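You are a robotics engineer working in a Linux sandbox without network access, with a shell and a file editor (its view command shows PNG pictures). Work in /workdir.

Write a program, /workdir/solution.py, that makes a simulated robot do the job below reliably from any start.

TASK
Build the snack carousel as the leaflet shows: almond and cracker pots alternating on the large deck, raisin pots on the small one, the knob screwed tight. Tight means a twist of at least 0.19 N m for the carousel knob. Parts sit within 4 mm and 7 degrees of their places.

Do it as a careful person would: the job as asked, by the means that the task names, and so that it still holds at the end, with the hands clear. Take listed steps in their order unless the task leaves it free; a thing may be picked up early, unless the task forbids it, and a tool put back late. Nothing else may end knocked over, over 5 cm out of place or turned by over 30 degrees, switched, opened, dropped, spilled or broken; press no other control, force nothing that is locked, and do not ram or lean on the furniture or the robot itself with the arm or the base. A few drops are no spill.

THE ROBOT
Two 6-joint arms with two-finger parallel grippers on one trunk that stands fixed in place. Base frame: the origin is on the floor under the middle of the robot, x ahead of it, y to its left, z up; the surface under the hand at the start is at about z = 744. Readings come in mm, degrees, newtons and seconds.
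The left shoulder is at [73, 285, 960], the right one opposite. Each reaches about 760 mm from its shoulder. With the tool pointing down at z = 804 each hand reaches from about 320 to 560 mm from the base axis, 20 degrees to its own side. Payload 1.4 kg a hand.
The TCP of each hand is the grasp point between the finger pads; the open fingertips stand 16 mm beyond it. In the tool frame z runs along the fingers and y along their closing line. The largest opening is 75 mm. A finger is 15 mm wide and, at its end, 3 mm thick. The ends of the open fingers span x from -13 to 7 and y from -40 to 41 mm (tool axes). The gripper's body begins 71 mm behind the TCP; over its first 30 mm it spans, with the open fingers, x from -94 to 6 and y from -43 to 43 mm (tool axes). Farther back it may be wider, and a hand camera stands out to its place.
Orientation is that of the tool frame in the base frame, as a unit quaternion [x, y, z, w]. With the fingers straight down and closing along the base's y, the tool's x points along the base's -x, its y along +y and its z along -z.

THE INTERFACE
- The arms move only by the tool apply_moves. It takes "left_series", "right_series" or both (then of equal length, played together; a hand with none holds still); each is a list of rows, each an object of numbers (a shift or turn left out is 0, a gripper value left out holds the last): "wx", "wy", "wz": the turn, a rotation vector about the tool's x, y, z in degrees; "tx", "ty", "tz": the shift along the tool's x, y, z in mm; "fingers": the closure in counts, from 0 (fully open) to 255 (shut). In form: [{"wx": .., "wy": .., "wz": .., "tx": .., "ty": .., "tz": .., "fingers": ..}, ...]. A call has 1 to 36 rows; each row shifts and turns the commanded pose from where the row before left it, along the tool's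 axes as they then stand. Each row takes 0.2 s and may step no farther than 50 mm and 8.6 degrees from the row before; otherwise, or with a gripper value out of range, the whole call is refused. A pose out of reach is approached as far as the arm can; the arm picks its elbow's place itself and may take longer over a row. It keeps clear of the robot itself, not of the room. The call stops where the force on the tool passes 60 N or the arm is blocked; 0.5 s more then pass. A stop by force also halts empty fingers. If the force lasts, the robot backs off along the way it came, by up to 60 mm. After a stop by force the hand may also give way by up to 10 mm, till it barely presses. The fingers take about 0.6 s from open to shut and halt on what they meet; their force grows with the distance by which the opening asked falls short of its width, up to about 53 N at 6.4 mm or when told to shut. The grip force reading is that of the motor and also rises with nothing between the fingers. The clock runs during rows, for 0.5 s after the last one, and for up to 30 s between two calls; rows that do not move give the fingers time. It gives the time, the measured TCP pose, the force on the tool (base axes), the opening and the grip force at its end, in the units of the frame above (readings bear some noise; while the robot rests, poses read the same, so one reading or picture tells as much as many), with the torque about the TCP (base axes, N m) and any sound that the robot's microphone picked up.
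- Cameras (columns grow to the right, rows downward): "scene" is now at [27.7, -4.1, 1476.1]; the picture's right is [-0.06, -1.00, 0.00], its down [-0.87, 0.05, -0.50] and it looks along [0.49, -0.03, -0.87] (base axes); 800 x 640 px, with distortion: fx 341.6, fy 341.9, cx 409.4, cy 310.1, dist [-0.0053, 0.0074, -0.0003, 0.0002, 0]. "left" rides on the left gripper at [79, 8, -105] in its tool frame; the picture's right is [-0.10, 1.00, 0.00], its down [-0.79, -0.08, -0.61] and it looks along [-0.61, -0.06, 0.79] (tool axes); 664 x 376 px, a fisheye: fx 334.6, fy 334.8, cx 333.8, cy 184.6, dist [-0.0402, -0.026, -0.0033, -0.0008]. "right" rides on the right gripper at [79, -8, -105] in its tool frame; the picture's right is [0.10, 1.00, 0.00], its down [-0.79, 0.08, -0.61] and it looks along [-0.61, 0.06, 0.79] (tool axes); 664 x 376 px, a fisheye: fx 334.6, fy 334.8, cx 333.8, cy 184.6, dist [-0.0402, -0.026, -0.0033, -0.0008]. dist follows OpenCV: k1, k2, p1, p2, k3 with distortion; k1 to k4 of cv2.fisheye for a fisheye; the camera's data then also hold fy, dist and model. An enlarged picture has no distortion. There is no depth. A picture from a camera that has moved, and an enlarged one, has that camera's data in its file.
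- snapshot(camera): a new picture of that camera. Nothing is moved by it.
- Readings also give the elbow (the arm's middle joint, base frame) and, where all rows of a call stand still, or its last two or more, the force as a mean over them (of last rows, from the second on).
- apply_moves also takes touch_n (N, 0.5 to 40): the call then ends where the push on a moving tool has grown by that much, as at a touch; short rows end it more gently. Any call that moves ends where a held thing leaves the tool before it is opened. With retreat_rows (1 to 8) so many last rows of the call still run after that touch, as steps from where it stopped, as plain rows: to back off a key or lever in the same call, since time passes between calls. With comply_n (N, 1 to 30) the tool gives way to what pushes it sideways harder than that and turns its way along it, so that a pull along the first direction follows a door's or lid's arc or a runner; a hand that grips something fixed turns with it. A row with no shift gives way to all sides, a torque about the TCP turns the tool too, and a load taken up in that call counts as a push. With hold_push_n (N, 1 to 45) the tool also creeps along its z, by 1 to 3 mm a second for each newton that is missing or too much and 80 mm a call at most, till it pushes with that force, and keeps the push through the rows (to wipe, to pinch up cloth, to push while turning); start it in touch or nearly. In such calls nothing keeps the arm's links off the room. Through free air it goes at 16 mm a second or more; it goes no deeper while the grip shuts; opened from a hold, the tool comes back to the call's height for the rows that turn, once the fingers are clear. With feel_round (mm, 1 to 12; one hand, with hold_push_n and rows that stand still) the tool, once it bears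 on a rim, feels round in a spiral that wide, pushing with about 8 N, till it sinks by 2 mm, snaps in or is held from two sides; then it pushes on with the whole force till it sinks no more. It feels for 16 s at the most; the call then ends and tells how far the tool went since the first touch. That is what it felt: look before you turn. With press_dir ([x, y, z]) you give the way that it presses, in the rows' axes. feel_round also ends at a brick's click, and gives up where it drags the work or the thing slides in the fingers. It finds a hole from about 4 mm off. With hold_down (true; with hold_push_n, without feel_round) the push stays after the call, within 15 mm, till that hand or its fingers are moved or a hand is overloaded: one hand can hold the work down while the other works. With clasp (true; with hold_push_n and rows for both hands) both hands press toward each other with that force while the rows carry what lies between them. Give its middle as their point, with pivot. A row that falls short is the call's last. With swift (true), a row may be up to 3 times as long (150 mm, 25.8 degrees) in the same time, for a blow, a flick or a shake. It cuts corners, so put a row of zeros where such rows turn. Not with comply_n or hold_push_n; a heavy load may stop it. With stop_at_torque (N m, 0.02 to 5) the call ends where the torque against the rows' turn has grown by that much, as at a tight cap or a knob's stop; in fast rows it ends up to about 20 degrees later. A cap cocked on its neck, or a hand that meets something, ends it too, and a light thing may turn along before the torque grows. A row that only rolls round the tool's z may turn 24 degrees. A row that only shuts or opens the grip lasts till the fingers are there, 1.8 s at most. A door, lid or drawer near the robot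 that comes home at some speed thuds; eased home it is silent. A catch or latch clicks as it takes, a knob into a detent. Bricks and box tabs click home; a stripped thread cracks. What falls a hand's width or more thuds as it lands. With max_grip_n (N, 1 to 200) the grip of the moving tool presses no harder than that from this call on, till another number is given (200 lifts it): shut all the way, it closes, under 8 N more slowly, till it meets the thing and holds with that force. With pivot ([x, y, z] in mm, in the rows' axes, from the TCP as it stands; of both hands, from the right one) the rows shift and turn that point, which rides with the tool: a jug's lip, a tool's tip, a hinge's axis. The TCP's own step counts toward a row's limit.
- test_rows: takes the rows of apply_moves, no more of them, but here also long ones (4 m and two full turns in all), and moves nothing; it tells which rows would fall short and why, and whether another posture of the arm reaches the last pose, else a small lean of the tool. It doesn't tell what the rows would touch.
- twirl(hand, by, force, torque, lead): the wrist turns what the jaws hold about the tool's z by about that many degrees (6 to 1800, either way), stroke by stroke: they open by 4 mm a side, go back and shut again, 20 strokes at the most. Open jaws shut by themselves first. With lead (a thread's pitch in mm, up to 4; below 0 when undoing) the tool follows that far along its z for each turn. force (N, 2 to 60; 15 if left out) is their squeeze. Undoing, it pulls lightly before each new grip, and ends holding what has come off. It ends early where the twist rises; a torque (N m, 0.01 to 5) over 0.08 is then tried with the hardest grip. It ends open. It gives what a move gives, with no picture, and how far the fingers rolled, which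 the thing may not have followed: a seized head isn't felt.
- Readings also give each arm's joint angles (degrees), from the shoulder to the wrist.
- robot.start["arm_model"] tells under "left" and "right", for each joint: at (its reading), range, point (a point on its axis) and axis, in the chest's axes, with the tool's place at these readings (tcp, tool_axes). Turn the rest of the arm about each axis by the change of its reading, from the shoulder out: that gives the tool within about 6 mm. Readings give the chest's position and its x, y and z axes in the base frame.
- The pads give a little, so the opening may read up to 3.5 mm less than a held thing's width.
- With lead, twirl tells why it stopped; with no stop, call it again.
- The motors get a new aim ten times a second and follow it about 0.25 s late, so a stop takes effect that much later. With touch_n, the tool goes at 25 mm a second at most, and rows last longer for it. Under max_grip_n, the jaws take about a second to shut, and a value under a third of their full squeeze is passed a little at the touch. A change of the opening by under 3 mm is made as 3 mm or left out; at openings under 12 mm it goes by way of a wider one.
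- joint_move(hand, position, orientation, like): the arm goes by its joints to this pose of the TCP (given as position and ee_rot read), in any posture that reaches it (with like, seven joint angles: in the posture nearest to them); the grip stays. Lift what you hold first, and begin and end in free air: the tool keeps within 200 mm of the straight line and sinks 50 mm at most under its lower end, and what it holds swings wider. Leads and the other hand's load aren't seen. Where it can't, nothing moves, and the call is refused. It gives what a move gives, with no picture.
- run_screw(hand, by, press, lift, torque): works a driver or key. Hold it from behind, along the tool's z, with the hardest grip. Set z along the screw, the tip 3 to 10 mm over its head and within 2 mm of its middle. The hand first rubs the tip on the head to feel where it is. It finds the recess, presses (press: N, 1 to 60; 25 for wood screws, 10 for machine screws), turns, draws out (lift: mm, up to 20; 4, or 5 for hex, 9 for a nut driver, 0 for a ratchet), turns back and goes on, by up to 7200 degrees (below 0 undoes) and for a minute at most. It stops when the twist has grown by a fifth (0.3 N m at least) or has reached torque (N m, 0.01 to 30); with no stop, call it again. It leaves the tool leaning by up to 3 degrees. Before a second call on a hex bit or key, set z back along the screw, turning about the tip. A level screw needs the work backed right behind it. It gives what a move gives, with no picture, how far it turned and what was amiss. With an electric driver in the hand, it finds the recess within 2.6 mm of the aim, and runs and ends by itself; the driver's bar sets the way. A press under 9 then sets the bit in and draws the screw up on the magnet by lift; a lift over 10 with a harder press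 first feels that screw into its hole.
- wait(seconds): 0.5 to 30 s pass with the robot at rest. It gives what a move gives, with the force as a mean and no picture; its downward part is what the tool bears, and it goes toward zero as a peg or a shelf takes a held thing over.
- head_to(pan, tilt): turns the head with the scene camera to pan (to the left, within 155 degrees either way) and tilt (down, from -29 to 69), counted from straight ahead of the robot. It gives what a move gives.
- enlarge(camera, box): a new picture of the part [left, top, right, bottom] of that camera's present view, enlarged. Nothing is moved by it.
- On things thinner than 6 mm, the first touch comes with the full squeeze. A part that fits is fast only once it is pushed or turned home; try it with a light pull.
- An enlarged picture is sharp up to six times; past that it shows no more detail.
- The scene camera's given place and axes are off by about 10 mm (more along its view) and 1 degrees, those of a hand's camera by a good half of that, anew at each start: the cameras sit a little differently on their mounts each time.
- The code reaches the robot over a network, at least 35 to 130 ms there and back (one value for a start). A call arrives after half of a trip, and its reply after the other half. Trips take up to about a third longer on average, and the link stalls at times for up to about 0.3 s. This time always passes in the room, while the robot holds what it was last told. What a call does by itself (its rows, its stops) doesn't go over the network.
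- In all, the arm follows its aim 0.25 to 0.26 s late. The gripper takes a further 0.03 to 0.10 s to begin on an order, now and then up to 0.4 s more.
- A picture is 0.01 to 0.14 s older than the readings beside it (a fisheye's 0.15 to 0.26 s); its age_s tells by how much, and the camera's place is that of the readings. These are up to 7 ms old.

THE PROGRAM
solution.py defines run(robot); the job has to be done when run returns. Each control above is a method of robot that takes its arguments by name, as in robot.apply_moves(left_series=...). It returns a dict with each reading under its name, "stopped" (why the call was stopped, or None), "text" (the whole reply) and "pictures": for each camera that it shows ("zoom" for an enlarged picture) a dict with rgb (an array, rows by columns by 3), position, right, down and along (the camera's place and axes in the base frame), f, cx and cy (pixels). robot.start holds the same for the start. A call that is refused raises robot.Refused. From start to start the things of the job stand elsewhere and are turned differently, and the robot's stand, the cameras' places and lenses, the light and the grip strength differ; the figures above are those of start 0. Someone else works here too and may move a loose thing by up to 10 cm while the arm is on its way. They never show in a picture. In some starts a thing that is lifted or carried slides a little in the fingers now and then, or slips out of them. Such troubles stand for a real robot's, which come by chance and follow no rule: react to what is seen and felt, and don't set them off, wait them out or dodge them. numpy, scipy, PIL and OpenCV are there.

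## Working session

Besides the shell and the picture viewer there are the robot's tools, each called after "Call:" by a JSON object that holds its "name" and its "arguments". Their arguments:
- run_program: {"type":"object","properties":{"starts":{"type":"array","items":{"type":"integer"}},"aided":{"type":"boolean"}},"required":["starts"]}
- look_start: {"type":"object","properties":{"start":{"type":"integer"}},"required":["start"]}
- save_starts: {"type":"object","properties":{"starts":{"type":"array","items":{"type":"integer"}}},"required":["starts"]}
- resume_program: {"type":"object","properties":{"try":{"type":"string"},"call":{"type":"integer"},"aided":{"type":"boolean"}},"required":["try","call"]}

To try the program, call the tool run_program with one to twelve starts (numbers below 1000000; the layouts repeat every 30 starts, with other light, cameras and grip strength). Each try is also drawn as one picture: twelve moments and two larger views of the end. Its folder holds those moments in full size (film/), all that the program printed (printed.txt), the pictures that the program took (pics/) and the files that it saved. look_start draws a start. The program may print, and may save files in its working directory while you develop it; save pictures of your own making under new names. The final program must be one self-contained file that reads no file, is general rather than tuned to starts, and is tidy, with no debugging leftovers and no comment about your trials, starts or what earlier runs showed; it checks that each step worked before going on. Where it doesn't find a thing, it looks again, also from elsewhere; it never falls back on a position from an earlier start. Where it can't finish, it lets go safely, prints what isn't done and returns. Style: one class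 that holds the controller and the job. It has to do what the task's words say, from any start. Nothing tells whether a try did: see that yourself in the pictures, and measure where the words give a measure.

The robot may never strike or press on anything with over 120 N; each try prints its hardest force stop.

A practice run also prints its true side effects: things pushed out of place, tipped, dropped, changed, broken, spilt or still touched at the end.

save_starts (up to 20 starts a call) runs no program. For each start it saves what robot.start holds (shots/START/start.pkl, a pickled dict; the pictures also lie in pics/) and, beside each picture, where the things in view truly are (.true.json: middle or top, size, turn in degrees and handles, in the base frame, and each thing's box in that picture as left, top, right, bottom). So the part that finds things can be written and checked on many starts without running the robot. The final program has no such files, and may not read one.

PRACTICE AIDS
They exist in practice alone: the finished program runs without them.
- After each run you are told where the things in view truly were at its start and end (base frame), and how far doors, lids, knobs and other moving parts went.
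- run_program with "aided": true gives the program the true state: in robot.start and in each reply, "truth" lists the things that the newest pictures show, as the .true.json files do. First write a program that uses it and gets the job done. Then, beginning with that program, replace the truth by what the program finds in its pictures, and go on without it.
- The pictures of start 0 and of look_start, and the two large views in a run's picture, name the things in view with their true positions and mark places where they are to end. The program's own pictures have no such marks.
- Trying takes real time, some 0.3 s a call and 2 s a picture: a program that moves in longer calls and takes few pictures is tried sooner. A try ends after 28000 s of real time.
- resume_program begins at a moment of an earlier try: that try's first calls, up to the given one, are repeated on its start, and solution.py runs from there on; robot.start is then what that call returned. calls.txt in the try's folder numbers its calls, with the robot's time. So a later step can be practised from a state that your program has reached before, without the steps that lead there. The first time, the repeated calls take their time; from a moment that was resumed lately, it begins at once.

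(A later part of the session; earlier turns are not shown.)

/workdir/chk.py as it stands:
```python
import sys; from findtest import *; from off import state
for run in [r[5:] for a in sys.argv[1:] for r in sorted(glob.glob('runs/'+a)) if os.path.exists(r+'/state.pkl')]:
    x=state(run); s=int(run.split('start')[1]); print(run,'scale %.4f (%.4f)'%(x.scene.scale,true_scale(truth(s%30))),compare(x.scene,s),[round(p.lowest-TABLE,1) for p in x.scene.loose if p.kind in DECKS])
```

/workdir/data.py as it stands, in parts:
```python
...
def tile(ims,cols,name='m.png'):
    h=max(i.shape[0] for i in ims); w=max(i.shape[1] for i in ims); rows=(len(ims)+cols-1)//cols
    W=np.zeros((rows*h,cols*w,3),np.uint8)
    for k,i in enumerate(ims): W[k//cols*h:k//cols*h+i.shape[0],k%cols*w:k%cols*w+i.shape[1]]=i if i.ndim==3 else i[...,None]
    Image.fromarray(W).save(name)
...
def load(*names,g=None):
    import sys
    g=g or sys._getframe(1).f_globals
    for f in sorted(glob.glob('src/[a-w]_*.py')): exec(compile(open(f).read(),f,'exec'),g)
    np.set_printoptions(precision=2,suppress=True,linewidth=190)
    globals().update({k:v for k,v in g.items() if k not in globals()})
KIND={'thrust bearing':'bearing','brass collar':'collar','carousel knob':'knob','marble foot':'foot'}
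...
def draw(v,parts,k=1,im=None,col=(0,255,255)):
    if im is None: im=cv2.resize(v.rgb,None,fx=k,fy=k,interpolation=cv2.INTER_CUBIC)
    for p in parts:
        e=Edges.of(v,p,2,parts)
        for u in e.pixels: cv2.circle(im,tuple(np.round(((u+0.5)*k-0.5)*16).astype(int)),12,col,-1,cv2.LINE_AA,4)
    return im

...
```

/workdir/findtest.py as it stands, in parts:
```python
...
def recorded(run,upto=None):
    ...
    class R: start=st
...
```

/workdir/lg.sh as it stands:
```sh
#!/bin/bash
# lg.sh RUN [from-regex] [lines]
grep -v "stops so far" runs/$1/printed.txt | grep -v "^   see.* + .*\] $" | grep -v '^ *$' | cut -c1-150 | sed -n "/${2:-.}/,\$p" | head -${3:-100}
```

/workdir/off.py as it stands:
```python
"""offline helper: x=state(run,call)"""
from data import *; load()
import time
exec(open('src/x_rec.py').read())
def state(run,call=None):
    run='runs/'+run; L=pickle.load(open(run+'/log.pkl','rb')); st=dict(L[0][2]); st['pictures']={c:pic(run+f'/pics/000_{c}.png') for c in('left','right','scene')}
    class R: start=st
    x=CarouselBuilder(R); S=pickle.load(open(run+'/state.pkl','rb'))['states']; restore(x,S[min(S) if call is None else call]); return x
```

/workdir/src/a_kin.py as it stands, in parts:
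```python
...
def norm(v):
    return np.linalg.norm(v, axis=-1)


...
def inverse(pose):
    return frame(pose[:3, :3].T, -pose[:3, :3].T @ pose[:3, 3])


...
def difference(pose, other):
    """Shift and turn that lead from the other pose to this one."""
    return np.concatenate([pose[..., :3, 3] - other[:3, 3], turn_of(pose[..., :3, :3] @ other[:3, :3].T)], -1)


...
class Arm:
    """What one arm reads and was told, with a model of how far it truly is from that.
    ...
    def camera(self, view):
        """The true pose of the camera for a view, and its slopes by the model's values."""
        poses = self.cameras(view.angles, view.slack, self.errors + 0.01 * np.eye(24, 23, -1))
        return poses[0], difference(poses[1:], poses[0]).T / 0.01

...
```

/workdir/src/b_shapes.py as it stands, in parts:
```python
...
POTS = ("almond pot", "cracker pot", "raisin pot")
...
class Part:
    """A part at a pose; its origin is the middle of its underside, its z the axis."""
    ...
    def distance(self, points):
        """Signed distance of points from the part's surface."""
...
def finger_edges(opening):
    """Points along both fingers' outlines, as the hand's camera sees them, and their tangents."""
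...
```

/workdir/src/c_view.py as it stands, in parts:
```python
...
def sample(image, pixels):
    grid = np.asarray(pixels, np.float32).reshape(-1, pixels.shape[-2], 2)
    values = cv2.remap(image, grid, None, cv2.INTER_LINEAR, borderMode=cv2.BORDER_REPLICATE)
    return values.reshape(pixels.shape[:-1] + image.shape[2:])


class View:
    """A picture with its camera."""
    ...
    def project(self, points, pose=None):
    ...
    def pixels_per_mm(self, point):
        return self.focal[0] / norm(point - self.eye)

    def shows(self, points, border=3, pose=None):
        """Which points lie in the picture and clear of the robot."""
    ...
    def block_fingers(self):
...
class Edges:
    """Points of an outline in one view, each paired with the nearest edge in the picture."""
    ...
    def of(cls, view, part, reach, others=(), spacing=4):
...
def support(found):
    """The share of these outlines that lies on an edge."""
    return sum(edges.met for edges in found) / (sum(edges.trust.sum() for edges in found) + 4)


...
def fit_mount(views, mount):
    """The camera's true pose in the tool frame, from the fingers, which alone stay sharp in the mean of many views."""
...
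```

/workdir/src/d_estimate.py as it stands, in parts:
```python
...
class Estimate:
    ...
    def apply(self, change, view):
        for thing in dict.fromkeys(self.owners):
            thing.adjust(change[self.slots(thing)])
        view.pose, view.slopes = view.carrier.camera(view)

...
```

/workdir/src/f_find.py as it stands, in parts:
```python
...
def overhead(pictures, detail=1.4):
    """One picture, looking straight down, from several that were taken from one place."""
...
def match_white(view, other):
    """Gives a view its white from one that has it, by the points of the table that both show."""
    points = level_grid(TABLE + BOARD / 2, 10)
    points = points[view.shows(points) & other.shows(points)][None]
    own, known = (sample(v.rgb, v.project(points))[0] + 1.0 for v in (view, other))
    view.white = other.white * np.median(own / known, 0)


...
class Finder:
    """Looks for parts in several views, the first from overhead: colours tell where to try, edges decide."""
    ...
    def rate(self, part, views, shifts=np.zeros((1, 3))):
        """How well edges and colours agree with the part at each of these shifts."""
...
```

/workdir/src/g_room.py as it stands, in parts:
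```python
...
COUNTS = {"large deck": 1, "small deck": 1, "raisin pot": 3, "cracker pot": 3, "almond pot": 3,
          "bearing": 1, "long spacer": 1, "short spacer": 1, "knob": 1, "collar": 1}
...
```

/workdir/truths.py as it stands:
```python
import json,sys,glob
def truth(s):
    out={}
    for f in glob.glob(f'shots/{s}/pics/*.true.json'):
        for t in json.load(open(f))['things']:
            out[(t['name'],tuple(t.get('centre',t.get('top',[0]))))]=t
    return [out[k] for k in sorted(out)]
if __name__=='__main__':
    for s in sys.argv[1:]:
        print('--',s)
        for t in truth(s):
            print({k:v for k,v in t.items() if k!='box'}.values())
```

```bash
cd /workdir && export OMP_NUM_THREADS=1 OPENBLAS_NUM_THREADS=1 && cat src/c_view.py src/d_estimate.py; cat data.py
```

```text
# ---------------------------------------------------------------- pictures


def sample(image, pixels):
    grid = np.asarray(pixels, np.float32).reshape(-1, pixels.shape[-2], 2)
    values = cv2.remap(image, grid, None, cv2.INTER_LINEAR, borderMode=cv2.BORDER_REPLICATE)
    return values.reshape(pixels.shape[:-1] + image.shape[2:])


class View:
    """A picture with its camera."""

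    def __init__(self, picture, carrier=None):
        self.rgb, self.carrier = picture["rgb"], carrier
        if isinstance(carrier, Arm):
            self.angles, self.slack, self.opening = carrier.angles, carrier.slack, carrier.width
        axes = np.stack([picture["right"], picture["down"], picture["along"]], 1)
        self.pose = frame(Rotation.from_matrix(axes).as_matrix(), picture["position"])
        self.focal = np.array([picture["f"], picture.get("fy", picture["f"])], float)
        self.middle = np.array([picture["cx"], picture["cy"]], float)
        self.fisheye = picture.get("model") == "fisheye"
        self.dist = np.array(picture.get("dist", np.zeros(5)), float)
        self.size = np.array(self.rgb.shape[1::-1])
        self.blocked = np.zeros(self.rgb.shape[:2], np.uint8)

    @property
    def eye(self):
        return self.pose[:3, 3]

    @cached_property
    def tones(self):
        """Brightness and two colour differences, the latter stressed so that shadows count less."""
        smooth = cv2.GaussianBlur(self.rgb.astype(np.float32), (0, 0), 0.8)
        return smooth @ np.array([[1 / 3, 1, 0.4], [1 / 3, -1, 0.4], [1 / 3, 0, -0.8]], np.float32)

    @cached_property
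    def grain(self):
        """Edge strength (0 to 1) times the cosine and sine of twice the edge normal's direction."""
        grain = np.zeros((*self.blocked.shape, 2), np.float32)
        for tone in self.tones.transpose(2, 0, 1):
            dx, dy = (cv2.Sobel(tone, cv2.CV_32F, i, 1 - i, scale=1 / 8) for i in (1, 0))
            grain[..., 0] += dx * dx - dy * dy
            grain[..., 1] += 2 * dx * dy
        grain = cv2.GaussianBlur(grain, (0, 0), 1.2)
        grain /= (np.hypot(grain[..., 0], grain[..., 1]) + (0.03 * (self.tones[..., 0] + 25)) ** 2)[..., None]
        return grain

    def project(self, points, pose=None):
        pose = self.pose if pose is None else pose
        local = (np.asarray(points, float) - pose[:3, 3]) @ pose[:3, :3]
        k = self.dist
        if self.fisheye:
            radius = np.maximum(np.hypot(local[..., 0], local[..., 1]), 1e-9)
            t = np.minimum(np.arctan2(radius, local[..., 2]), 1.3)
            flat = local[..., :2] * (t * np.polyval([*k[::-1], 1], t * t) / radius)[..., None]
        else:
            flat = local[..., :2] / np.maximum(local[..., 2:], 1.0)
            if k.any():
                r2 = np.sum(flat ** 2, -1, keepdims=True)
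                flat = flat * (1 + k[0] * r2 + k[1] * r2 ** 2 + 2 * (flat @ k[[3, 2]])[..., None]) + r2 * k[[3, 2]]
        return flat * self.focal + self.middle

    def rays(self, pixels):
        flat = (np.asarray(pixels, float) - self.middle) / self.focal
        if self.fisheye:
            bent = t = np.maximum(norm(flat), 1e-9)
            for _ in range(8):
                t = bent / np.polyval([*self.dist[::-1], 1], np.minimum(t * t, 1.7))
            flat = flat * (np.tan(np.minimum(t, 1.4)) / bent)[..., None]
        return unit(np.concatenate([flat, np.ones_like(flat[..., :1])], -1)) @ self.pose[:3, :3].T

    def at_height(self, pixels, z):
        rays = self.rays(pixels)
        return self.eye + rays * (z - self.eye[2]) / rays[..., 2:]

    def pixels_per_mm(self, point):
        return self.focal[0] / norm(point - self.eye)

    def shows(self, points, border=3, pose=None):
        """Which points lie in the picture and clear of the robot."""
        pixels = self.project(points, pose)
        inside = np.all((pixels >= border) & (pixels < self.size - 1 - border), -1)
        if self.fisheye:
            inside &= norm(pixels - self.middle) < 0.9 * self.focal[0]
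        index = np.clip(np.round(pixels), 0, self.size - 1).astype(int)
        return inside & (self.blocked[index[..., 1], index[..., 0]] == 0)

    def block_fingers(self):
        self.blocked[:] = 0
        finger = np.vstack([FINGER_OUTLINE, (8, 25, -58), (-10, 25, -80), (-70, 0, -56)]) + [0, self.opening / 2, 0]
        body = np.array([(8, 62, -56), (8, -62, -56), (8, -62, -90), (8, 62, -90)], float)
        for corners in (finger, finger * [1, -1, 1], body):
            border = np.linspace(corners, np.roll(corners, -1, 0), 6, axis=1).reshape(-1, 3)
            border = [np.round(self.project(border, self.carrier.lens)).astype(np.int32)]
            cv2.fillPoly(self.blocked, border, 1)
            cv2.polylines(self.blocked, border, True, 1, int(5 + self.focal[0] / 200))

    def block_balls(self, middles, radii):
        for pixel, size in zip(self.project(middles), radii * self.pixels_per_mm(middles)):
            if norm(pixel - self.middle) < 2 * self.size[0]:
                cv2.circle(self.blocked, pixel.round().astype(int).tolist(), int(size), 1, -1)


class Edges:
    """Points of an outline in one view, each paired with the nearest edge in the picture."""

    def __init__(self, view, points, tangents, trust, reach):
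        self.view, self.points, self.trust = view, points, trust
        self.pixels = view.project(points)
        self.flow = (view.project(points[:, None] + 0.1 * np.eye(3)) - self.pixels[:, None]) / 0.1
        along = unit(np.einsum("pi,pij->pj", tangents, self.flow))
        self.normals = along[:, ::-1] * [1, -1]
        self.tolerance = 0.6 * reach
        self.offsets, contrast = self.search(along, reach) if reach and len(points) else np.zeros((2, len(points)))
        self.weights = trust * np.clip(contrast / 0.05 - 0.2, 0, 1)

    @classmethod
    def of(cls, view, part, reach, others=(), spacing=4):
        local, tangents, tags = part.outline(view.eye, max(1.2, spacing / view.pixels_per_mm(part.middle)))
        points, trust = carry(part.pose, local), edge_trust(part.kind, tags)
        seen = view.shows(points) & (trust > 0)
        for other in in_front_of(part, others, view.eye) if seen.any() else ():
            back = inverse(other.pose)
            seen &= ~other.hides(carry(back, points), carry(back, view.eye), 0.8)
        edges = cls(view, points[seen], tangents[seen] @ part.pose[:3, :3].T, trust[seen], reach)
        edges.drums, edges.share_in_view = tags[seen, 0], trust[seen].sum() / max(trust.sum(), 1e-9)
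        return edges

    def search(self, along, reach):
        steps = np.arange(-np.ceil(reach) - 2, np.ceil(reach) + 2.1, 0.5)
        line = self.pixels[:, None] + steps[:, None] * self.normals[:, None]
        profile = sum(sample(self.view.tones, line + k * along[:, None]) for k in (-1.5, 0, 1.5)) / 3
        slope = norm(profile[:, 3:] - profile[:, :-3]) / 1.5
        steps = (steps[3:] + steps[:-3]) / 2
        contrast = slope / (profile[:, :, 0].mean(1, keepdims=True) + 25)
        peak = (slope[:, 1:-1] >= slope[:, :-2]) & (slope[:, 1:-1] > slope[:, 2:])
        merit = (contrast / (contrast + 0.08) * np.exp(-0.5 * (steps / reach) ** 2))[:, 1:-1] * peak
        row, best = np.arange(len(line)), merit.argmax(1) + 1
        before, here, after = (slope[row, best + k] for k in (-1, 0, 1))
        fine = np.clip(0.5 * (after - before) / np.maximum(2 * here - before - after, 1e-6), -1, 1)
        return steps[best] + 0.5 * fine, contrast[row, best] * peak.any(1)

    def slopes(self, about):
        """How far each point moves toward its edge as the outline shifts, turns and grows (percent) about a point."""
        push, lever = np.einsum("pij,pj->pi", self.flow, self.normals), self.points - about
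        return np.column_stack([push, np.radians(np.cross(lever, push)), np.sum(lever * push, 1) / 100])

    def equations(self, slopes, step):
        """Normal equations for the step onto the edges, with outliers held down."""
        misses = (self.offsets - slopes @ step) / self.tolerance
        weighted = slopes.T * self.weights / (1 + misses ** 2) ** 2 / max(self.tolerance, 1) ** 2
        return weighted @ slopes, weighted @ self.offsets

    @property
    def met(self):
        return np.sum(self.weights * np.exp(-0.5 * (self.offsets / self.tolerance) ** 2))


def support(found):
    """The share of these outlines that lies on an edge."""
    return sum(edges.met for edges in found) / (sum(edges.trust.sum() for edges in found) + 4)


def edge_trust(kind, tags):
    """Glass, bright metal and the creases of plain parts show poor edges."""
    drum, edge, crease = tags.T
    trust = np.where(crease & (edge < BORE_TOP), 0.4, 1.0)
    if kind in POTS:
        trust[drum == 1] *= 0.2
    elif kind == "bearing":
        trust = np.where((drum == 0) & np.isin(edge, (TOP, BORE_TOP)), 1.0, 0.5 * (drum < 2))
    elif kind == "knob":
        trust[crease == 1] = 0.15
    elif kind in DECKS:
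        trust[(drum > 1) & (crease == 1)] = 0
        trust[drum < 2] *= 0.5
    return trust


def in_front_of(part, others, eye):
    others = [other for other in others if other is not part]
    if not others:
        return []
    sights = np.array([thing.middle - eye for thing in (part, *others)])
    spreads = np.degrees([np.hypot(thing.radius, thing.height / 2) for thing in (part, *others)] / norm(sights))
    return [others[i] for i in np.flatnonzero(angle_between(sights[1:], sights[0]) < spreads[1:] + spreads[0])]


def step_onto(found, about, moved, spread):
    """A shift and turn toward the edges; what has been moved so far is drawn to zero as the spread says."""
    step, prior = np.zeros(6), np.diag(np.maximum(spread, 1e-4) ** -2.0)
    slopes = [edges.slopes(about)[:, :6] for edges in found]
    for _ in range(3):
        terms = [edges.equations(slope, step) for edges, slope in zip(found, slopes)]
        step = np.linalg.solve(prior + sum(term[0] for term in terms), sum(term[1] for term in terms) - prior @ moved)
    return step


def fit_part(part, views, spread, reaches, others=()):
    """A copy of the part moved onto its edges; spread tells how freely it may shift (mm) and turn (degrees)."""
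    others = [other for other in others if other is not part]
    part, moved = part.at(part.pose), np.zeros(6)
    for reach in reaches:
        step = step_onto([Edges.of(view, part, reach, others) for view in views], part.middle, moved, spread)
        part.adjust(step)
        moved += step
    return part


def find_slide(part, tool, views, others):
    """A copy of a held part, slid and tipped between the pads to where the views show its edges."""
    grid = np.mgrid[-15:16, -15:16].T
    shifts, tried = grid @ tool[:3, [0, 2]].T, []
    grains = [cv2.GaussianBlur(view.grain * (view.blocked == 0)[..., None], (0, 0), 0.6 * view.pixels_per_mm(part.middle))
              for view in views]
    for tip in np.linspace(-30, 30, 61 if part.kind in DECKS else 25):
        tipped = part.at(turn_about(carry(tool, 8 * UP), spin(tool[:3, 1], tip)) @ part.pose)
        merit = -0.015 * len(views) * np.hypot(norm(grid) / 10, tip / 20)
        for view, grain in zip(views, grains):
            edges = Edges.of(view, tipped, 0, others, 7)
            if len(edges.points):
                pixels = edges.pixels + np.tensordot(shifts, edges.flow, (2, 1))
                agreement = np.einsum("ijpk,pk,p->ij", sample(grain, pixels), doubled(edges.normals), edges.trust)
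                merit += (0.2 * agreement + 0.8 * ndimage.maximum_filter(agreement, 3)) / (edges.trust.sum() + 8)
        tried.append((merit.max(), shifted(tipped.pose, shifts.reshape(-1, 3)[merit.argmax()])))
    return part.at(max(tried, key=lambda entry: entry[0])[1])


def fit_mount(views, mount):
    """The camera's true pose in the tool frame, from the fingers, which alone stay sharp in the mean of many views."""
    mean = copy.copy(views[0])
    mean.tones = np.mean([view.tones for view in views], 0)
    points, tangents = finger_edges(np.mean([view.opening for view in views]))
    mean.pose = mount
    normals = Edges(mean, points, tangents, np.ones(len(points)), 1).normals
    shifts = np.mgrid[-18:19:2, -18:19:2, -18:19:2].reshape(3, -1).T
    pixels = mean.project(points - shifts[:, None])
    shade = np.log(cv2.GaussianBlur(mean.tones[..., 0], (0, 0), 1.5) + 10)
    mean.pose = shifted(mount, shifts[np.sum(sample(shade, pixels + 3 * normals) - sample(shade, pixels - 3 * normals), 1).argmax()])
    for reach in (6, 4, 3, 2, 2):
        edges = Edges(mean, points, tangents, np.ones(len(points)), reach)
        mean.pose = nudge(mean.eye, -step_onto([edges], mean.eye, difference(mount, mean.pose), [12] * 3 + [1.2] * 3)) @ mean.pose
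    return mean.pose, support([edges])


def doubled(normals):
    return np.stack([normals[..., 0] ** 2 - normals[..., 1] ** 2, 2 * normals[..., 0] * normals[..., 1]], -1)


# ---------------------------------------------------------------- estimate


class Head:
    """The scene camera's true pose."""

    SPREAD = np.array([15, 15, 25, 1.2, 1.2, 1.2])

    def __init__(self, pose):
        self.pose = pose

    def adjust(self, change):
        self.pose = nudge(self.pose[:3, 3], change) @ self.pose

    def camera(self, view):
        return self.pose, np.eye(6)


class Estimate:
    """One Kalman filter over the parts' size (percent), the cameras, the arms' errors and the parts' poses."""

    # No picture tells a part's shift, turn and size better than this, for the shapes are not exact.
    SHAPE_NOISE = np.diag(np.array([0.12, 0.12, 0.12, 0.15, 0.15, 0.15, 0.25]) ** 2)

    def __init__(self, scale):
        self.scale = scale
        self.owners, self.covariance = [], np.zeros((0, 0))
        self.enter(self, [4])

    def slots(self, thing):
        return [i for i, owner in enumerate(self.owners) if owner is thing]

    def forget(self, thing):
        keep = [i for i, owner in enumerate(self.owners) if owner is not thing]
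        self.owners, self.covariance = [self.owners[i] for i in keep], self.covariance[np.ix_(keep, keep)]

    def enter(self, thing, spread):
        self.forget(thing)
        self.owners += [thing] * len(spread)
        self.covariance = np.pad(self.covariance, (0, len(spread)))
        self.loosen(thing, spread)

    def loosen(self, thing, spread):
        """Allows that a thing has changed by about so much."""
        self.covariance[self.slots(thing), self.slots(thing)] += np.square(spread)

    def loosen_together(self, parts, shift, turn):
        """Allows that these parts have slid as one, and turned about the first one's axis, by about so much."""
        slots = sum((self.slots(part) for part in parts), [])
        turning = np.concatenate([np.r_[np.radians(np.cross(UP, part.middle - parts[0].middle)), UP] for part in parts])
        modes = np.vstack([shift * np.tile(np.eye(2, 6), len(parts)), turn * turning])
        self.covariance[np.ix_(slots, slots)] += modes.T @ modes

    def enter_held(self, part, view, modes):
        """Takes in a part that rides with the view's camera, but for these shifts and turns."""
        self.enter(part, np.zeros(6))
        slots, spread = self.slots(part), np.eye(len(self.owners))
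        spread[slots] -= self.link(view, part)[:6]
        self.covariance = spread @ self.covariance @ spread.T
        self.covariance[np.ix_(slots, slots)] += modes.T @ modes

    def adjust(self, change):
        growth = np.exp(change[0] / 100)
        self.scale *= growth
        for part in {owner for owner in self.owners if isinstance(owner, Part)}:
            part.pose, part.scale = shifted(part.pose, (part.pose[2, 3] - TABLE) * (growth - 1) * UP), self.scale

    def apply(self, change, view):
        for thing in dict.fromkeys(self.owners):
            thing.adjust(change[self.slots(thing)])
        view.pose, view.slopes = view.carrier.camera(view)

    def link(self, view, part):
        """How the part seems to shift, turn and grow in the view as the filter's values change."""
        link = np.zeros((7, len(self.owners)))
        link[:6, self.slots(part)] = np.eye(6)
        link[[2, 6], self.slots(self)] = (part.middle[2] - TABLE) / 100, 1
        link[:6, self.slots(view.carrier)] = -view.slopes
        link[:3, self.slots(view.carrier)] -= np.radians(np.cross(view.slopes[3:].T, part.middle - view.eye)).T
        return link

    def best_guess(self, view, parts, hiding):
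        """Of many changes that the filter finds likely, the one that puts the outlines on edges best."""
        found = [(part, Edges.of(view, part, 0, hiding, 7)) for part in parts]
        flows = []
        for part, edges in found:
            link, lever = self.link(view, part), edges.points - part.middle
            moves = link[:3].T + np.radians(np.cross(link[3:6].T, lever[:, None])) + link[6:].T * lever[:, None] / 100
            flows.append(moves @ edges.flow)
        sure = np.flatnonzero(np.concatenate([edges.trust for _, edges in found]) > 0.45)
        sure = sure[::len(sure) // 300 + 1]
        if len(sure) < 20:
            return np.zeros(len(self.owners))
        pixels = np.vstack([edges.pixels for _, edges in found])[sure]
        wanted = doubled(np.vstack([edges.normals for _, edges in found])[sure])
        variances, axes = np.linalg.eigh(self.covariance)
        root = axes * np.sqrt(np.maximum(variances, 0))
        mixes, sizes, modes = np.linalg.svd(root.T @ np.hstack(np.concatenate(flows)[sure]), full_matrices=False)
        modes, swings = (sizes[:8, None] * modes[:8]).reshape(8, -1, 2), sizes[:8] / np.sqrt(len(sure)) + 1e-6
        random = np.random.default_rng(0)
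        guesses = 1.3 * random.normal(size=(int(np.clip(60 * np.prod(np.hypot(1, swings / 2.5)), 200, 30000)), 8))
        for blur in (4, 2.5, 1.5):
            grain = cv2.GaussianBlur(view.grain * (view.blocked == 0)[..., None], (0, 0), blur)
            scores = np.concatenate([np.einsum("gpk,pk->g", sample(grain, pixels + np.tensordot(some, modes, 1)), wanted)
                                     for some in np.array_split(guesses, 10)])
            best = guesses[np.argsort(0.001 * np.sum(guesses ** 2, 1) - scores / len(sure))[:40]]
            guesses = (best + np.minimum(0.5 * blur / swings, 0.6) * random.normal(size=(60, *best.shape))).reshape(-1, 8)
        return root @ mixes[:, :8] @ best[0]

    def observe(self, view, parts, hiding, reaches=(4, 2, 2), search=False, least=0.45):
        """Corrects the filter by what the view shows of these parts, unless they fit badly. Tells whether it did."""
        change = np.zeros(len(self.owners))
        self.apply(change, view)
        parts = [part for part in parts if Edges.of(view, part, 0, hiding).trust.sum() > 8]
        if not parts:
            return False
        if search:
            change = self.best_guess(view, parts, hiding)
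            self.apply(change, view)
        for reach in reaches:
            found = [Edges.of(view, part, reach, hiding) for part in parts]
            sightings = [(edges, edges.slopes(part.middle), self.link(view, part))
                         for part, edges in zip(parts, found) if support([edges]) > 0.6 * least]
            step = 0 * change
            for _ in range(3):
                information, pull = 0 * self.covariance, 0 * change
                for edges, slopes, link in sightings:
                    weight, draw = edges.equations(slopes, link @ step)
                    eased = link.T @ np.linalg.inv(np.eye(7) + weight @ self.SHAPE_NOISE)
                    information += eased @ weight @ link
                    pull += eased @ draw
                covariance = np.linalg.solve(np.eye(len(change)) + self.covariance @ information, self.covariance)
                step = covariance @ (information @ change + pull) - change
            self.apply(step, view)
            change += step
        if support(found) < least:
            self.apply(-change, view)
            return False
        self.covariance = (covariance + covariance.T) / 2
        return True


import json,glob,os,numpy as np,pickle
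from PIL import Image
from truths import truth
def pic(f):
    p=json.load(open(f[:-4]+'.json')); p['rgb']=np.array(Image.open(f).convert('RGB')); p['file']=f; return p
def pics(run): return sorted(glob.glob(run+'/pics/*.png'),key=lambda f:(int(os.path.basename(f).split('_')[0]),f))
RUNS={int(r.split('start')[1]):r for r in glob.glob('runs/00[678]_start*')}
def tile(ims,cols,name='m.png'):
    h=max(i.shape[0] for i in ims); w=max(i.shape[1] for i in ims); rows=(len(ims)+cols-1)//cols
    W=np.zeros((rows*h,cols*w,3),np.uint8)
    for k,i in enumerate(ims): W[k//cols*h:k//cols*h+i.shape[0],k%cols*w:k%cols*w+i.shape[1]]=i if i.ndim==3 else i[...,None]
    Image.fromarray(W).save(name)
import cv2
def load(*names,g=None):
    import sys
    g=g or sys._getframe(1).f_globals
    for f in sorted(glob.glob('src/[a-w]_*.py')): exec(compile(open(f).read(),f,'exec'),g)
    np.set_printoptions(precision=2,suppress=True,linewidth=190)
    globals().update({k:v for k,v in g.items() if k not in globals()})
KIND={'thrust bearing':'bearing','brass collar':'collar','carousel knob':'knob','marble foot':'foot'}
def true_scale(T):
    a=[(t['size'][0],{'large deck':202,'small deck':156}[t['name']]) for t in T if t['name'] in('large deck','small deck')]
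    return sum(x for x,_ in a)/sum(y for _,y in a)
def true_parts(T,s,upright=True):
    out=[]
    for t in T:
        k=KIND.get(t['name'],t['name'])
        if k not in DRUMS or (upright and t['tilt']>1): continue
        p=Part.around(k,np.array(t['centre']),UP,s); p.pose[:3,:3]=spin(UP,t['yaw']+90); p.t=t; out.append(p)
    return out
def draw(v,parts,k=1,im=None,col=(0,255,255)):
    if im is None: im=cv2.resize(v.rgb,None,fx=k,fy=k,interpolation=cv2.INTER_CUBIC)
    for p in parts:
        e=Edges.of(v,p,2,parts)
        for u in e.pixels: cv2.circle(im,tuple(np.round(((u+0.5)*k-0.5)*16).astype(int)),12,col,-1,cv2.LINE_AA,4)
    return im

def replay(s):
    """arms and views of a recorded survey run"""
    F=pics(RUNS[s]); L=pickle.load(open(RUNS[s]+'/log.pkl','rb')); st=dict(L[0][2]); st['pictures']={c:pic(RUNS[s]+f'/pics/000_{c}.png') for c in('left','right')}
    A={h:Arm(h,st) for h in('left','right')}; V=[]; i=3
    for n,k,r in L[1:]:
        for h in A:
            if h+'_position' in r: A[h].read(r)
        if r['pictures']:
            v=View(pic(F[i]),A.get(k['camera'])); v.name=k['camera']; V.append(v); i+=1
    return A,V
```

```bash
cd /workdir && export OMP_NUM_THREADS=1 OPENBLAS_NUM_THREADS=1 && ls -d runs/01[6-9]_* runs/02* | tr '\n' ' '; cat > bench.py <<'E'
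"""helpers: surveyed state + its views + truth in the believed frame"""
from findtest import *; from off import state
import off
for k,v in vars(off).items():
    if not k.startswith('__'): globals()[k]=v
import findtest; vars(findtest).update({k:v for k,v in vars(off).items() if not k.startswith('__')})
def setup(run):
    x=state(run); end=min(pickle.load(open('runs/'+run+'/state.pkl','rb'))['states']); y,V=recorded('runs/'+run,end+1); S=x.scene
    top=overhead(V['scene'][:3]); top.carrier=S.head; top.pose=S.head.pose; views=[top]
    for a in x.arms:
        for v in V[a.side]:
            v.carrier=a; v.pose=a.camera(v)[0]; v.block_fingers(); match_white(v,top); views.append(v)
    T=truth(int(run.split('start')[1])%30)
    P=[(p,min([t for t in T if KIND.get(t['name'],t['name'])==p.kind] or T,key=lambda t:norm(np.array(t['centre'])-p.middle))) for p in S.loose]
    A=np.array([p.middle for p,t in P]); B=np.array([t['centre'] for p,t in P]); w=np.ones(len(A))
    for _ in range(6):
        a,b=np.average(A,0,w),np.average(B,0,w); R=Rotation.align_vectors(A-a,B-b,w)[0]; D=A-a-R.apply(B-b); w=1/(1+norm(D)**2/4)**2
    T=[dict(t,kind=KIND.get(t['name'],t['name']),at=a+R.apply(np.array(t['centre'])-b)) for t in T]
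    return x,views,[t for t in T if t['kind'] in COUNTS]
def crops(views,point,parts,size=70,n=5,px=270):
    ims=[]
    for v in [views[0],*sorted([v for v in views[1:] if v.shows(point[None],25)[0]],key=lambda v:norm(v.eye-point))][:n]:
        c=v.project(point); k=px/(2*size*v.pixels_per_mm(point)); M=np.array([[k,0,px/2-k*c[0]],[0,k,px/2-k*c[1]]]); im=cv2.warpAffine(np.clip(v.rgb,0,255).astype(np.uint8),M,(px,px),flags=cv2.INTER_CUBIC)
        for p in parts:
            if p.distance(point)<size:
                for u in Edges.of(v,p,0,parts).pixels: cv2.circle(im,tuple((M@[*u,1]).round().astype(int).tolist()),1,(0,255,255),-1)
        ims.append(im)
    return ims+[ims[0]*0]*(n-len(ims))
E
cat > t.py <<'E'
from bench import *
ims=[]
for run,pts in (('021_start80',[(668,-91),(683,-164)]),('021_start60',[(531,-228)]),('021_start76',[(351,-473)]),('021_start66',[(396,-84)])):
    x,V,T=setup(run)
    for q in pts:
        t=min(T,key=lambda t:norm(np.array(t['centre'][:2])-q)); print(run,len(V),t['kind'],t['tilt']); ims+=crops(V,t['at'],x.scene.parts)
tile(ims,5)
E
python3 t.py
```

```text
runs/016_start0 runs/016_start19 runs/017_start0 runs/017_start10 runs/017_start5 runs/018_start0 runs/018_start10 runs/018_start19 runs/018_start5 runs/019_start0 runs/020_start36 runs/020_start42 runs/020_start43 runs/020_start46 runs/020_start50 runs/020_start52 runs/020_start53 runs/020_start54 runs/020_start56 runs/020_start57 runs/021_start60 runs/021_start66 runs/021_start70 runs/021_start76 runs/021_start80 runs/021_start83 runs/021_start86 runs/022_start60 021_start80 37 almond pot 40
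021_start80 37 cracker pot 90
021_start60 24 cracker pot 0
021_start76 25 raisin pot 18
021_start66 19 short spacer 90
```

View /workdir/m.png

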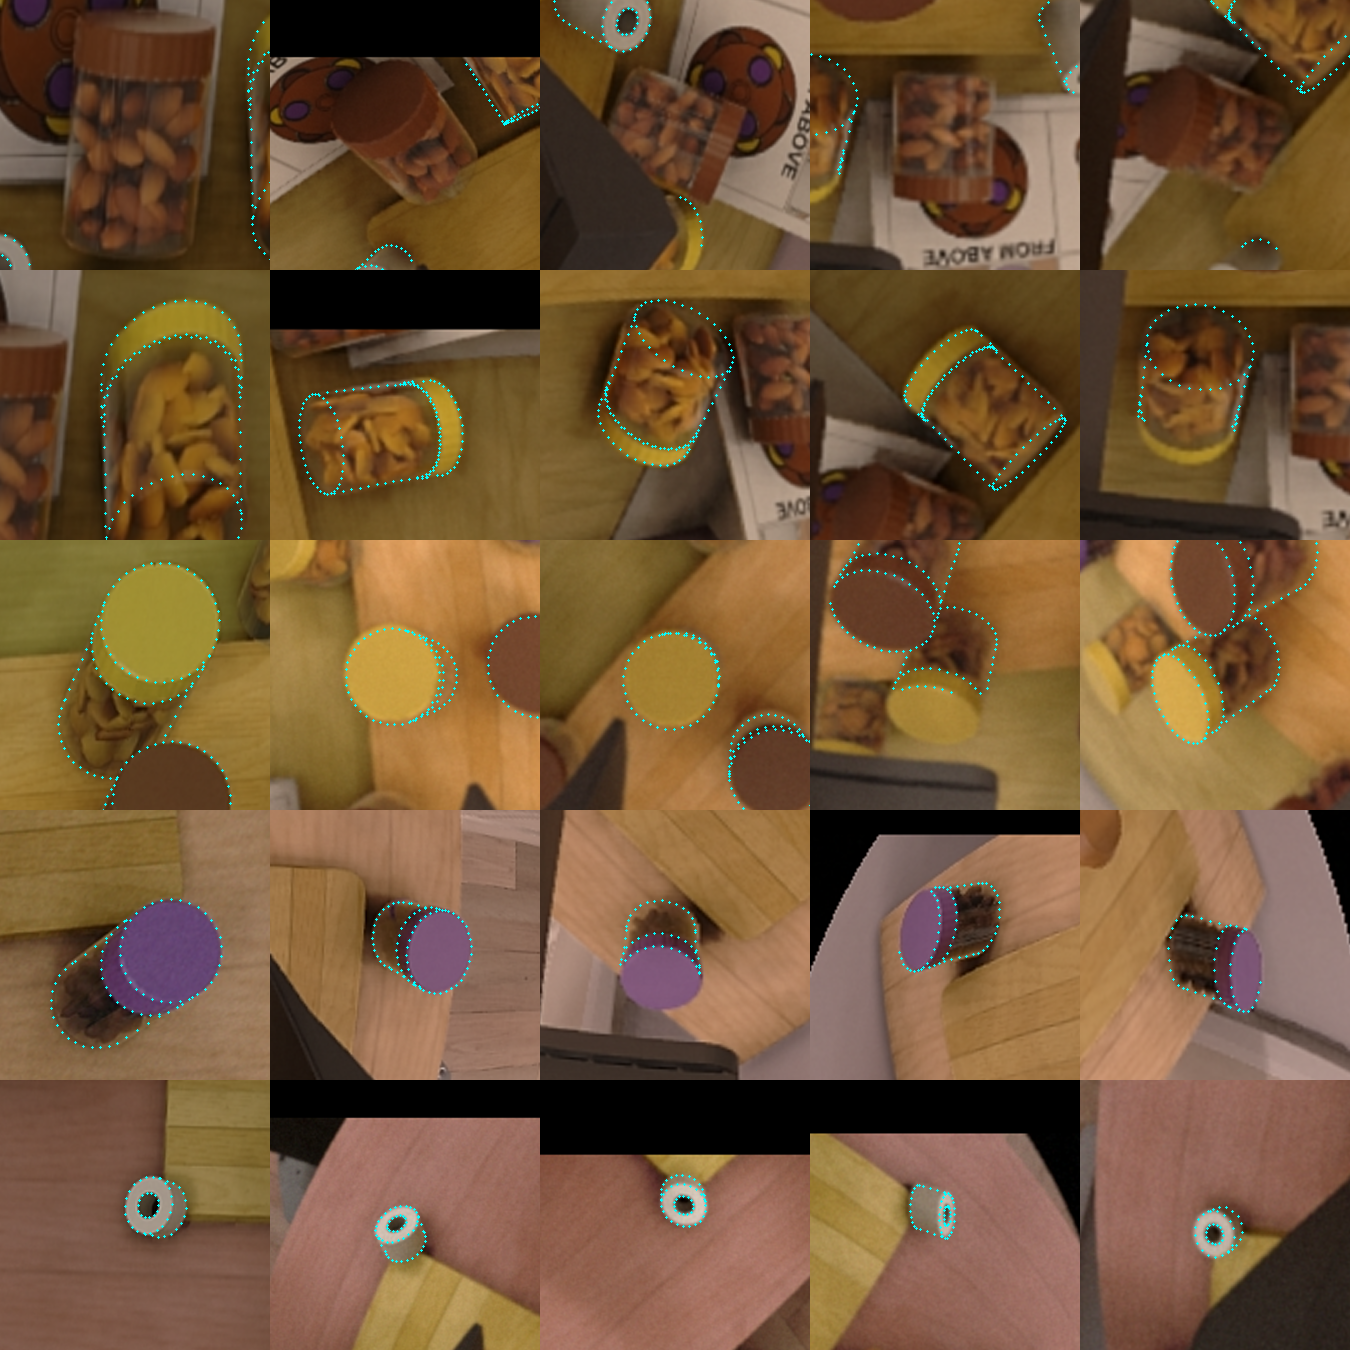

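```bash
cd /workdir && export OMP_NUM_THREADS=1 OPENBLAS_NUM_THREADS=1
cat > t.py <<'E'
from bench import *
for run in ['021_start80','021_start60','021_start70','021_start83','021_start86','020_start46','020_start43']:
    x,V,T=setup(run); S=x.scene; V=V[:19]; F=Finder(V,S.parts,S.furniture.chance,S.furniture.level); print(run,V[0].white)
    for p in S.loose:
        if p.kind in POTS[:2]:
            around = p.middle + np.mgrid[-20:21:20, -20:21:20, -20:21:20].reshape(3, -1).T
            views=[V[0], *sorted(V[1:], key=lambda view: -view.shows(around).mean() / norm(view.eye - p.middle))[:4]]
            F.known=[q for q in S.parts if q is not p]; sh=[]
            r=[F.rate(Part(k,p.pose,p.scale),views)[0] for k in POTS[:2]]
            for v in views:
                e=Edges.of(v,p,0,F.known,5); pts=e.points[e.drums==0]
                if len(pts)>5: sh.append(sample(v.shades,v.project(.75*pts+.25*p.core)[None]/2)[0])
            print('  ',p.kind,'%3d'%p.tilt,np.round(r,2).tolist(),np.median(np.vstack(sh),0).round(2).tolist())
E
python3 t.py 2>&1 | sed 's/\(\.[0-9][0-9]\)[0-9]*/\1/g'
```

```text
021_start80 [174.3 155.4 143.3]
   cracker pot   0 [0.84, 1.17] [-0.31, 0.02, 0.28]
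   cracker pot  11 [0.83, 1.14] [-0.36, 0.02, 0.28]
   almond pot   0 [1.1, 0.78] [-1.12, 0.18, 0.12]
   almond pot   0 [1.07, 0.76] [-1.03, 0.18, 0.14]
   almond pot  92 [0.88, 0.94] [-0.79, 0.05, 0.23]
021_start60 [176.9 174.9 147.9]
   cracker pot   0 [0.76, 1.01] [-0.37, 0.03, 0.21]
   cracker pot  12 [0.76, 1.0] [-0.37, 0.03, 0.21]
   almond pot   0 [1.07, 0.78] [-1.02, 0.14, 0.10]
   almond pot   0 [0.93, 0.63] [-1.07, 0.15, 0.10]
   almond pot   0 [1.02, 0.72] [-0.99, 0.14, 0.10]
   cracker pot  15 [0.65, 0.87] [-0.41, 0.03, 0.21]
021_start70 [164.3 155.4 129. ]
   cracker pot   0 [0.82, 1.12] [-0.18, 0.07, 0.27]
   cracker pot   0 [0.83, 1.12] [-0.18, 0.07, 0.27]
   cracker pot   0 [0.83, 1.12] [-0.18, 0.07, 0.27]
   almond pot   0 [1.1, 0.77] [-0.87, 0.21, 0.07]
   almond pot   0 [1.09, 0.76] [-0.94, 0.21, 0.10]
   almond pot  17 [1.05, 0.73] [-0.89, 0.21, 0.09]
021_start83 [132.  147.1 128. ]
   cracker pot  16 [0.75, 1.01] [-0.31, 0.07, 0.31]
   cracker pot   0 [0.79, 1.07] [-0.33, 0.07, 0.34]
   cracker pot  90 [0.75, 0.79] [-0.56, 0.09, 0.25]
   almond pot   0 [0.98, 0.66] [-1.00, 0.23, 0.11]
   almond pot   0 [1.0, 0.66] [-1.01, 0.25, 0.14]
   almond pot   0 [0.8, 0.48] [-1.08, 0.25, 0.11]
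021_start86 [177.8 151.9 144.7]
   cracker pot   0 [0.9, 1.17] [-0.37, 0.05, 0.27]
   cracker pot   0 [0.86, 1.11] [-0.43, 0.07, 0.28]
   cracker pot   0 [0.83, 1.09] [-0.5, 0.07, 0.28]
   almond pot   0 [1.0, 0.67] [-1.05, 0.20, 0.11]
   almond pot   0 [0.98, 0.67] [-1.09, 0.21, 0.11]
   almond pot  16 [1.05, 0.74] [-0.98, 0.18, 0.12]
020_start46 [154.8 143.8 134.7]
   cracker pot   0 [0.83, 1.13] [-0.34, 0.02, 0.31]
   cracker pot   0 [0.82, 1.14] [-0.40, 0.03, 0.33]
   cracker pot   0 [0.79, 1.1] [-0.44, 0.03, 0.31]
   almond pot   0 [0.07, 0.08] [-0.80, 0.05, 0.20]
   almond pot   0 [1.06, 0.78] [-1.01, 0.18, 0.15]
   almond pot   0 [0.88, 0.58] [-1.12, 0.21, 0.15]
020_start43 [161.  155.  150.1]
   cracker pot   0 [0.81, 1.08] [-0.37, 0.03, 0.25]
   cracker pot   0 [0.78, 1.04] [-0.46, 0.03, 0.25]
   cracker pot   0 [0.79, 1.08] [-0.31, 0.03, 0.25]
   almond pot   0 [1.1, 0.78] [-1.05, 0.18, 0.14]
   almond pot   0 [1.02, 0.72] [-1.19, 0.18, 0.12]
   almond pot  11 [1.0, 0.69] [-1.12, 0.18, 0.12]
```

```bash
cd /workdir && export OMP_NUM_THREADS=1 OPENBLAS_NUM_THREADS=1 && ./lg.sh 021_start83 "." 60 | grep -v "peck\|slide"; cat > t.py <<'E'
from bench import *
for run in ['021_start83','021_start70']:
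    x,V,T=setup(run); S=x.scene
    print(run,' '.join('%s%.2f'%(getattr(v.carrier,'side','top')[0],support([Edges.of(v,p,2,S.parts) for p in S.parts])) for v in V))
    print(' '.join('%s %.2f'%(p.kind[:7],support([Edges.of(v,p,2,S.parts) for v in V])) for p in S.parts))
    for a in x.arms: print(a.errors,a.mount[:3,3])
    D=pickle.load(open('runs/'+run+'/state.pkl','rb'))['states']; print([round(d['scale'],3) for d in D.values()][::3]); print(D[max(D)]['arms'][1]['errors'])
E
python3 t.py | sed 's/np.float64//g'
```

```text
  find foot 0.70/0*
  find large deck 0.93/0*
  find small deck 0.84/0*
  find raisin pot 1.01/0* 1.02/0* 1.02/0*
  find cracker pot 0.72/0 1.02/0* 0.53/0
  find almond pot 0.93/0* 0.91/0* 0.90/0*
calib 7 8 0.9915348089422125
calib 11 19 0.9938343536092428
  find raisin pot 1.03/0* 1.01/0* 0.98/18*
  find cracker pot 0.88/16* 0.96/0* 0.89/90*
  find almond pot 0.91/0* 0.91/0* 0.80/9 0.55/178 0.65/11 0.56/85
  find bearing 0.80/0
  find long spacer 0.75/0
  find short spacer 0.70/0
  find knob 0.68/180
  find collar 0.87/0*
  find almond pot 0.80/9* 0.56/85
  find bearing 0.80/0*
  find long spacer 0.74/0* 0.63/0
  find short spacer 0.70/0
  find knob 0.68/180
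  find short spacer 0.70/0*
  find knob 0.68/180*
  find almond pot 0.89/0*
  find bearing 0.80/0
  find bearing 
  find long spacer 0.59/0
  find long spacer 
  find short spacer 0.84/0
  find short spacer 
  find knob 0.85/180
  find bearing 0.80/0*
  find long spacer 0.59/0
  find long spacer 
  find short spacer 0.84/0*
  find knob 0.85/180*
  find long spacer 0.59/0
  find long spacer 
  find bearing 0.81/0
  find bearing 
  find long spacer 0.78/0
  find long spacer 
  find short spacer 0.90/0*
  find knob 0.83/180
  find bearing 0.81/0*
  find long spacer 0.78/0*
  find knob 0.83/180*
  find bearing 0.80/0
  find bearing 
  find long spacer 0.83/0
  find long spacer 
  find knob 0.89/180*
  find bearing 0.80/0*
  find long spacer 0.83/0*
STEP bearing 0 call 140 t 300.1
 plan left bearing [351.  24. 746.] tilt 0 lean -55 hold 3 cost 5.7 take 4.2 stops 0 seat
  closed 46.8/47.6 [-0.7 -1.   0.8]
   hold 155+0.61/0.5 158-0.34/0.7 152+0.75/0.7 [-1.8  0.3  1.8] [-0.  -0.9 -0.4]
021_start83 t0.84 l0.76 l0.84 l0.77 l0.80 l0.69 l0.72 l0.71 r0.34 r0.48 r0.60 r0.33 r0.42 r0.41 r0.35 r0.44 r0.42 r0.50 r0.33 r0.62 r0.52 r0.46 r0.52 r0.33 r0.42 r0.37 r0.59 r0.58 r0.35 r0.34 r0.39 r0.41 r0.55 r0.35 r0.47 r0.38 r0.32 r0.49 r0.49 r0.34 r0.49 r0.51 r0.37 r0.35 r0.85
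foot 0.49 large d 0.68 small d 0.75 raisin  0.43 raisin  0.41 raisin  0.37 cracker 0.46 cracker 0.41 cracker 0.51 almond  0.44 almond  0.46 collar 0.37 almond  0.44 short s 0.44 knob 0.65 bearing 0.43 long sp 0.49
[-17.1   9.    3.7  -0.3  -0.6  -0.1   0.4   0.5   0.9  -0.9   1.2   0.3   0.   -0.3   1.    1.1  -0.1   1.8  -0.2  -0.   -0.   -0.2   0. ] [  80.8    2.4 -105.9]
[-1.1  7.2  0.9  0.1 -1.   0.2 -0.3  2.  -0.4  5.4  1.  -2.5  0.  -0.3  0.7  0.3 -0.2  1.8  0.6 -1.9  0.1 -0.3 -0.2] [ 77.7  -5.3 -98.8]
[(0.995), (0.996), (0.996), (0.996), (0.995), (0.995), (0.994), (0.994), (0.994)]
[ 1.7  2.5  4.5  0.1 -0.9  0.5  0.3  2.1 -0.7  3.8  1.2 -2.4 -0.  -0.1  0.6  0.7 -0.1  1.2  0.3 -0.7  0.2 -0.2 -0.1]
021_start70 t0.86 l0.90 l0.64 l0.79 l0.73 l0.73 l0.65 l0.61 r0.67 r0.78 r0.79 r0.71 r0.63 r0.62 r0.72 r0.73 r0.59 r0.60 r0.54 r0.55 r0.74 r0.48 r0.78 r0.89
foot 0.71 large d 0.68 small d 0.75 raisin  0.74 raisin  0.72 raisin  0.60 cracker 0.70 cracker 0.77 cracker 0.68 almond  0.73 almond  0.68 almond  0.75 bearing 0.69 short s 0.77 knob 0.75 collar 0.76 long sp 0.72
[21.6 -0.7 -8.7 -0.1 -0.9 -0.   0.1 -1.8  1.4  2.4  1.3 -0.2  0.1 -0.1  0.5  0.8 -0.1 -1.1  0.3 -1.  -0.1 -0.1 -0.1] [ 75.4   5.3 -97.5]
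[-2.6  2.6  8.2 -0.2 -1.   0.  -0.4 -1.5  2.  -5.8 -1.6 -2.2  0.1  0.1 -0.1  0.8 -0.1 -0.9  1.1 -1.1  0.3 -0.1 -0.2] [  81.9  -11.4 -104.6]
[(0.952), (0.955), (0.955), (0.956), (0.956), (0.956), (0.955), (0.955), (0.956)]
[-4.4  2.6  6.8 -0.2 -0.9  0.2 -0.3 -0.3  1.  -4.7 -1.4 -2.3  0.1  0.   0.2  0.8 -0.1 -0.3  0.3 -1.9  0.1 -0.1 -0.1]
```

```bash
cd /workdir && export OMP_NUM_THREADS=1 OPENBLAS_NUM_THREADS=1 && cat > t.py <<'E'
from bench import *
x,V,T=setup('021_start83'); S=x.scene; a=x.right; own=V[8:19]
m0=inverse(Arm('right',x.robot.start).reading)@View(x.robot.start['pictures']['right']).pose
m,s=fit_mount(own,m0); print(s,difference(m,m0))
im=np.mean([v.rgb for v in own],0).astype(np.uint8); im=(255*(im/255)**.6).astype(np.uint8)
for u in own[0].project(finger_edges(own[0].opening)[0],m): cv2.circle(im,tuple(u.round().astype(int).tolist()),1,(0,255,0),-1)
tile([im]+[draw(v,S.parts) for v in (own[0],own[3],own[6],own[10],own[2])],2)
print([ (v.angles.round().tolist()) for v in own]); print(own[0].focal,own[0].middle,own[0].dist)
E
python3 t.py
```

```text
0.9551789487597834 [-2.6  2.5  5.6 -0.3 -0.   0.5]
[[35.0, 48.0, 69.0, 59.0, 113.0, -101.0], [-0.0, 31.0, 90.0, 49.0, 115.0, -92.0], [5.0, 57.0, 41.0, 69.0, 107.0, -65.0], [42.0, 55.0, 42.0, 75.0, 92.0, -10.0], [4.0, 33.0, 73.0, 83.0, 85.0, 10.0], [43.0, 45.0, 59.0, 78.0, 86.0, 59.0], [28.0, 36.0, 88.0, 25.0, 76.0, 101.0], [-8.0, 45.0, 54.0, 72.0, 71.0, 114.0], [31.0, 46.0, 60.0, 56.0, 56.0, -75.0], [43.0, 33.0, 87.0, 23.0, 87.0, 1.0], [52.0, 49.0, 49.0, 58.0, 117.0, 49.0]]
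[334.6 334.8] [333.8 184.6] [-0. -0. -0. -0.]
```

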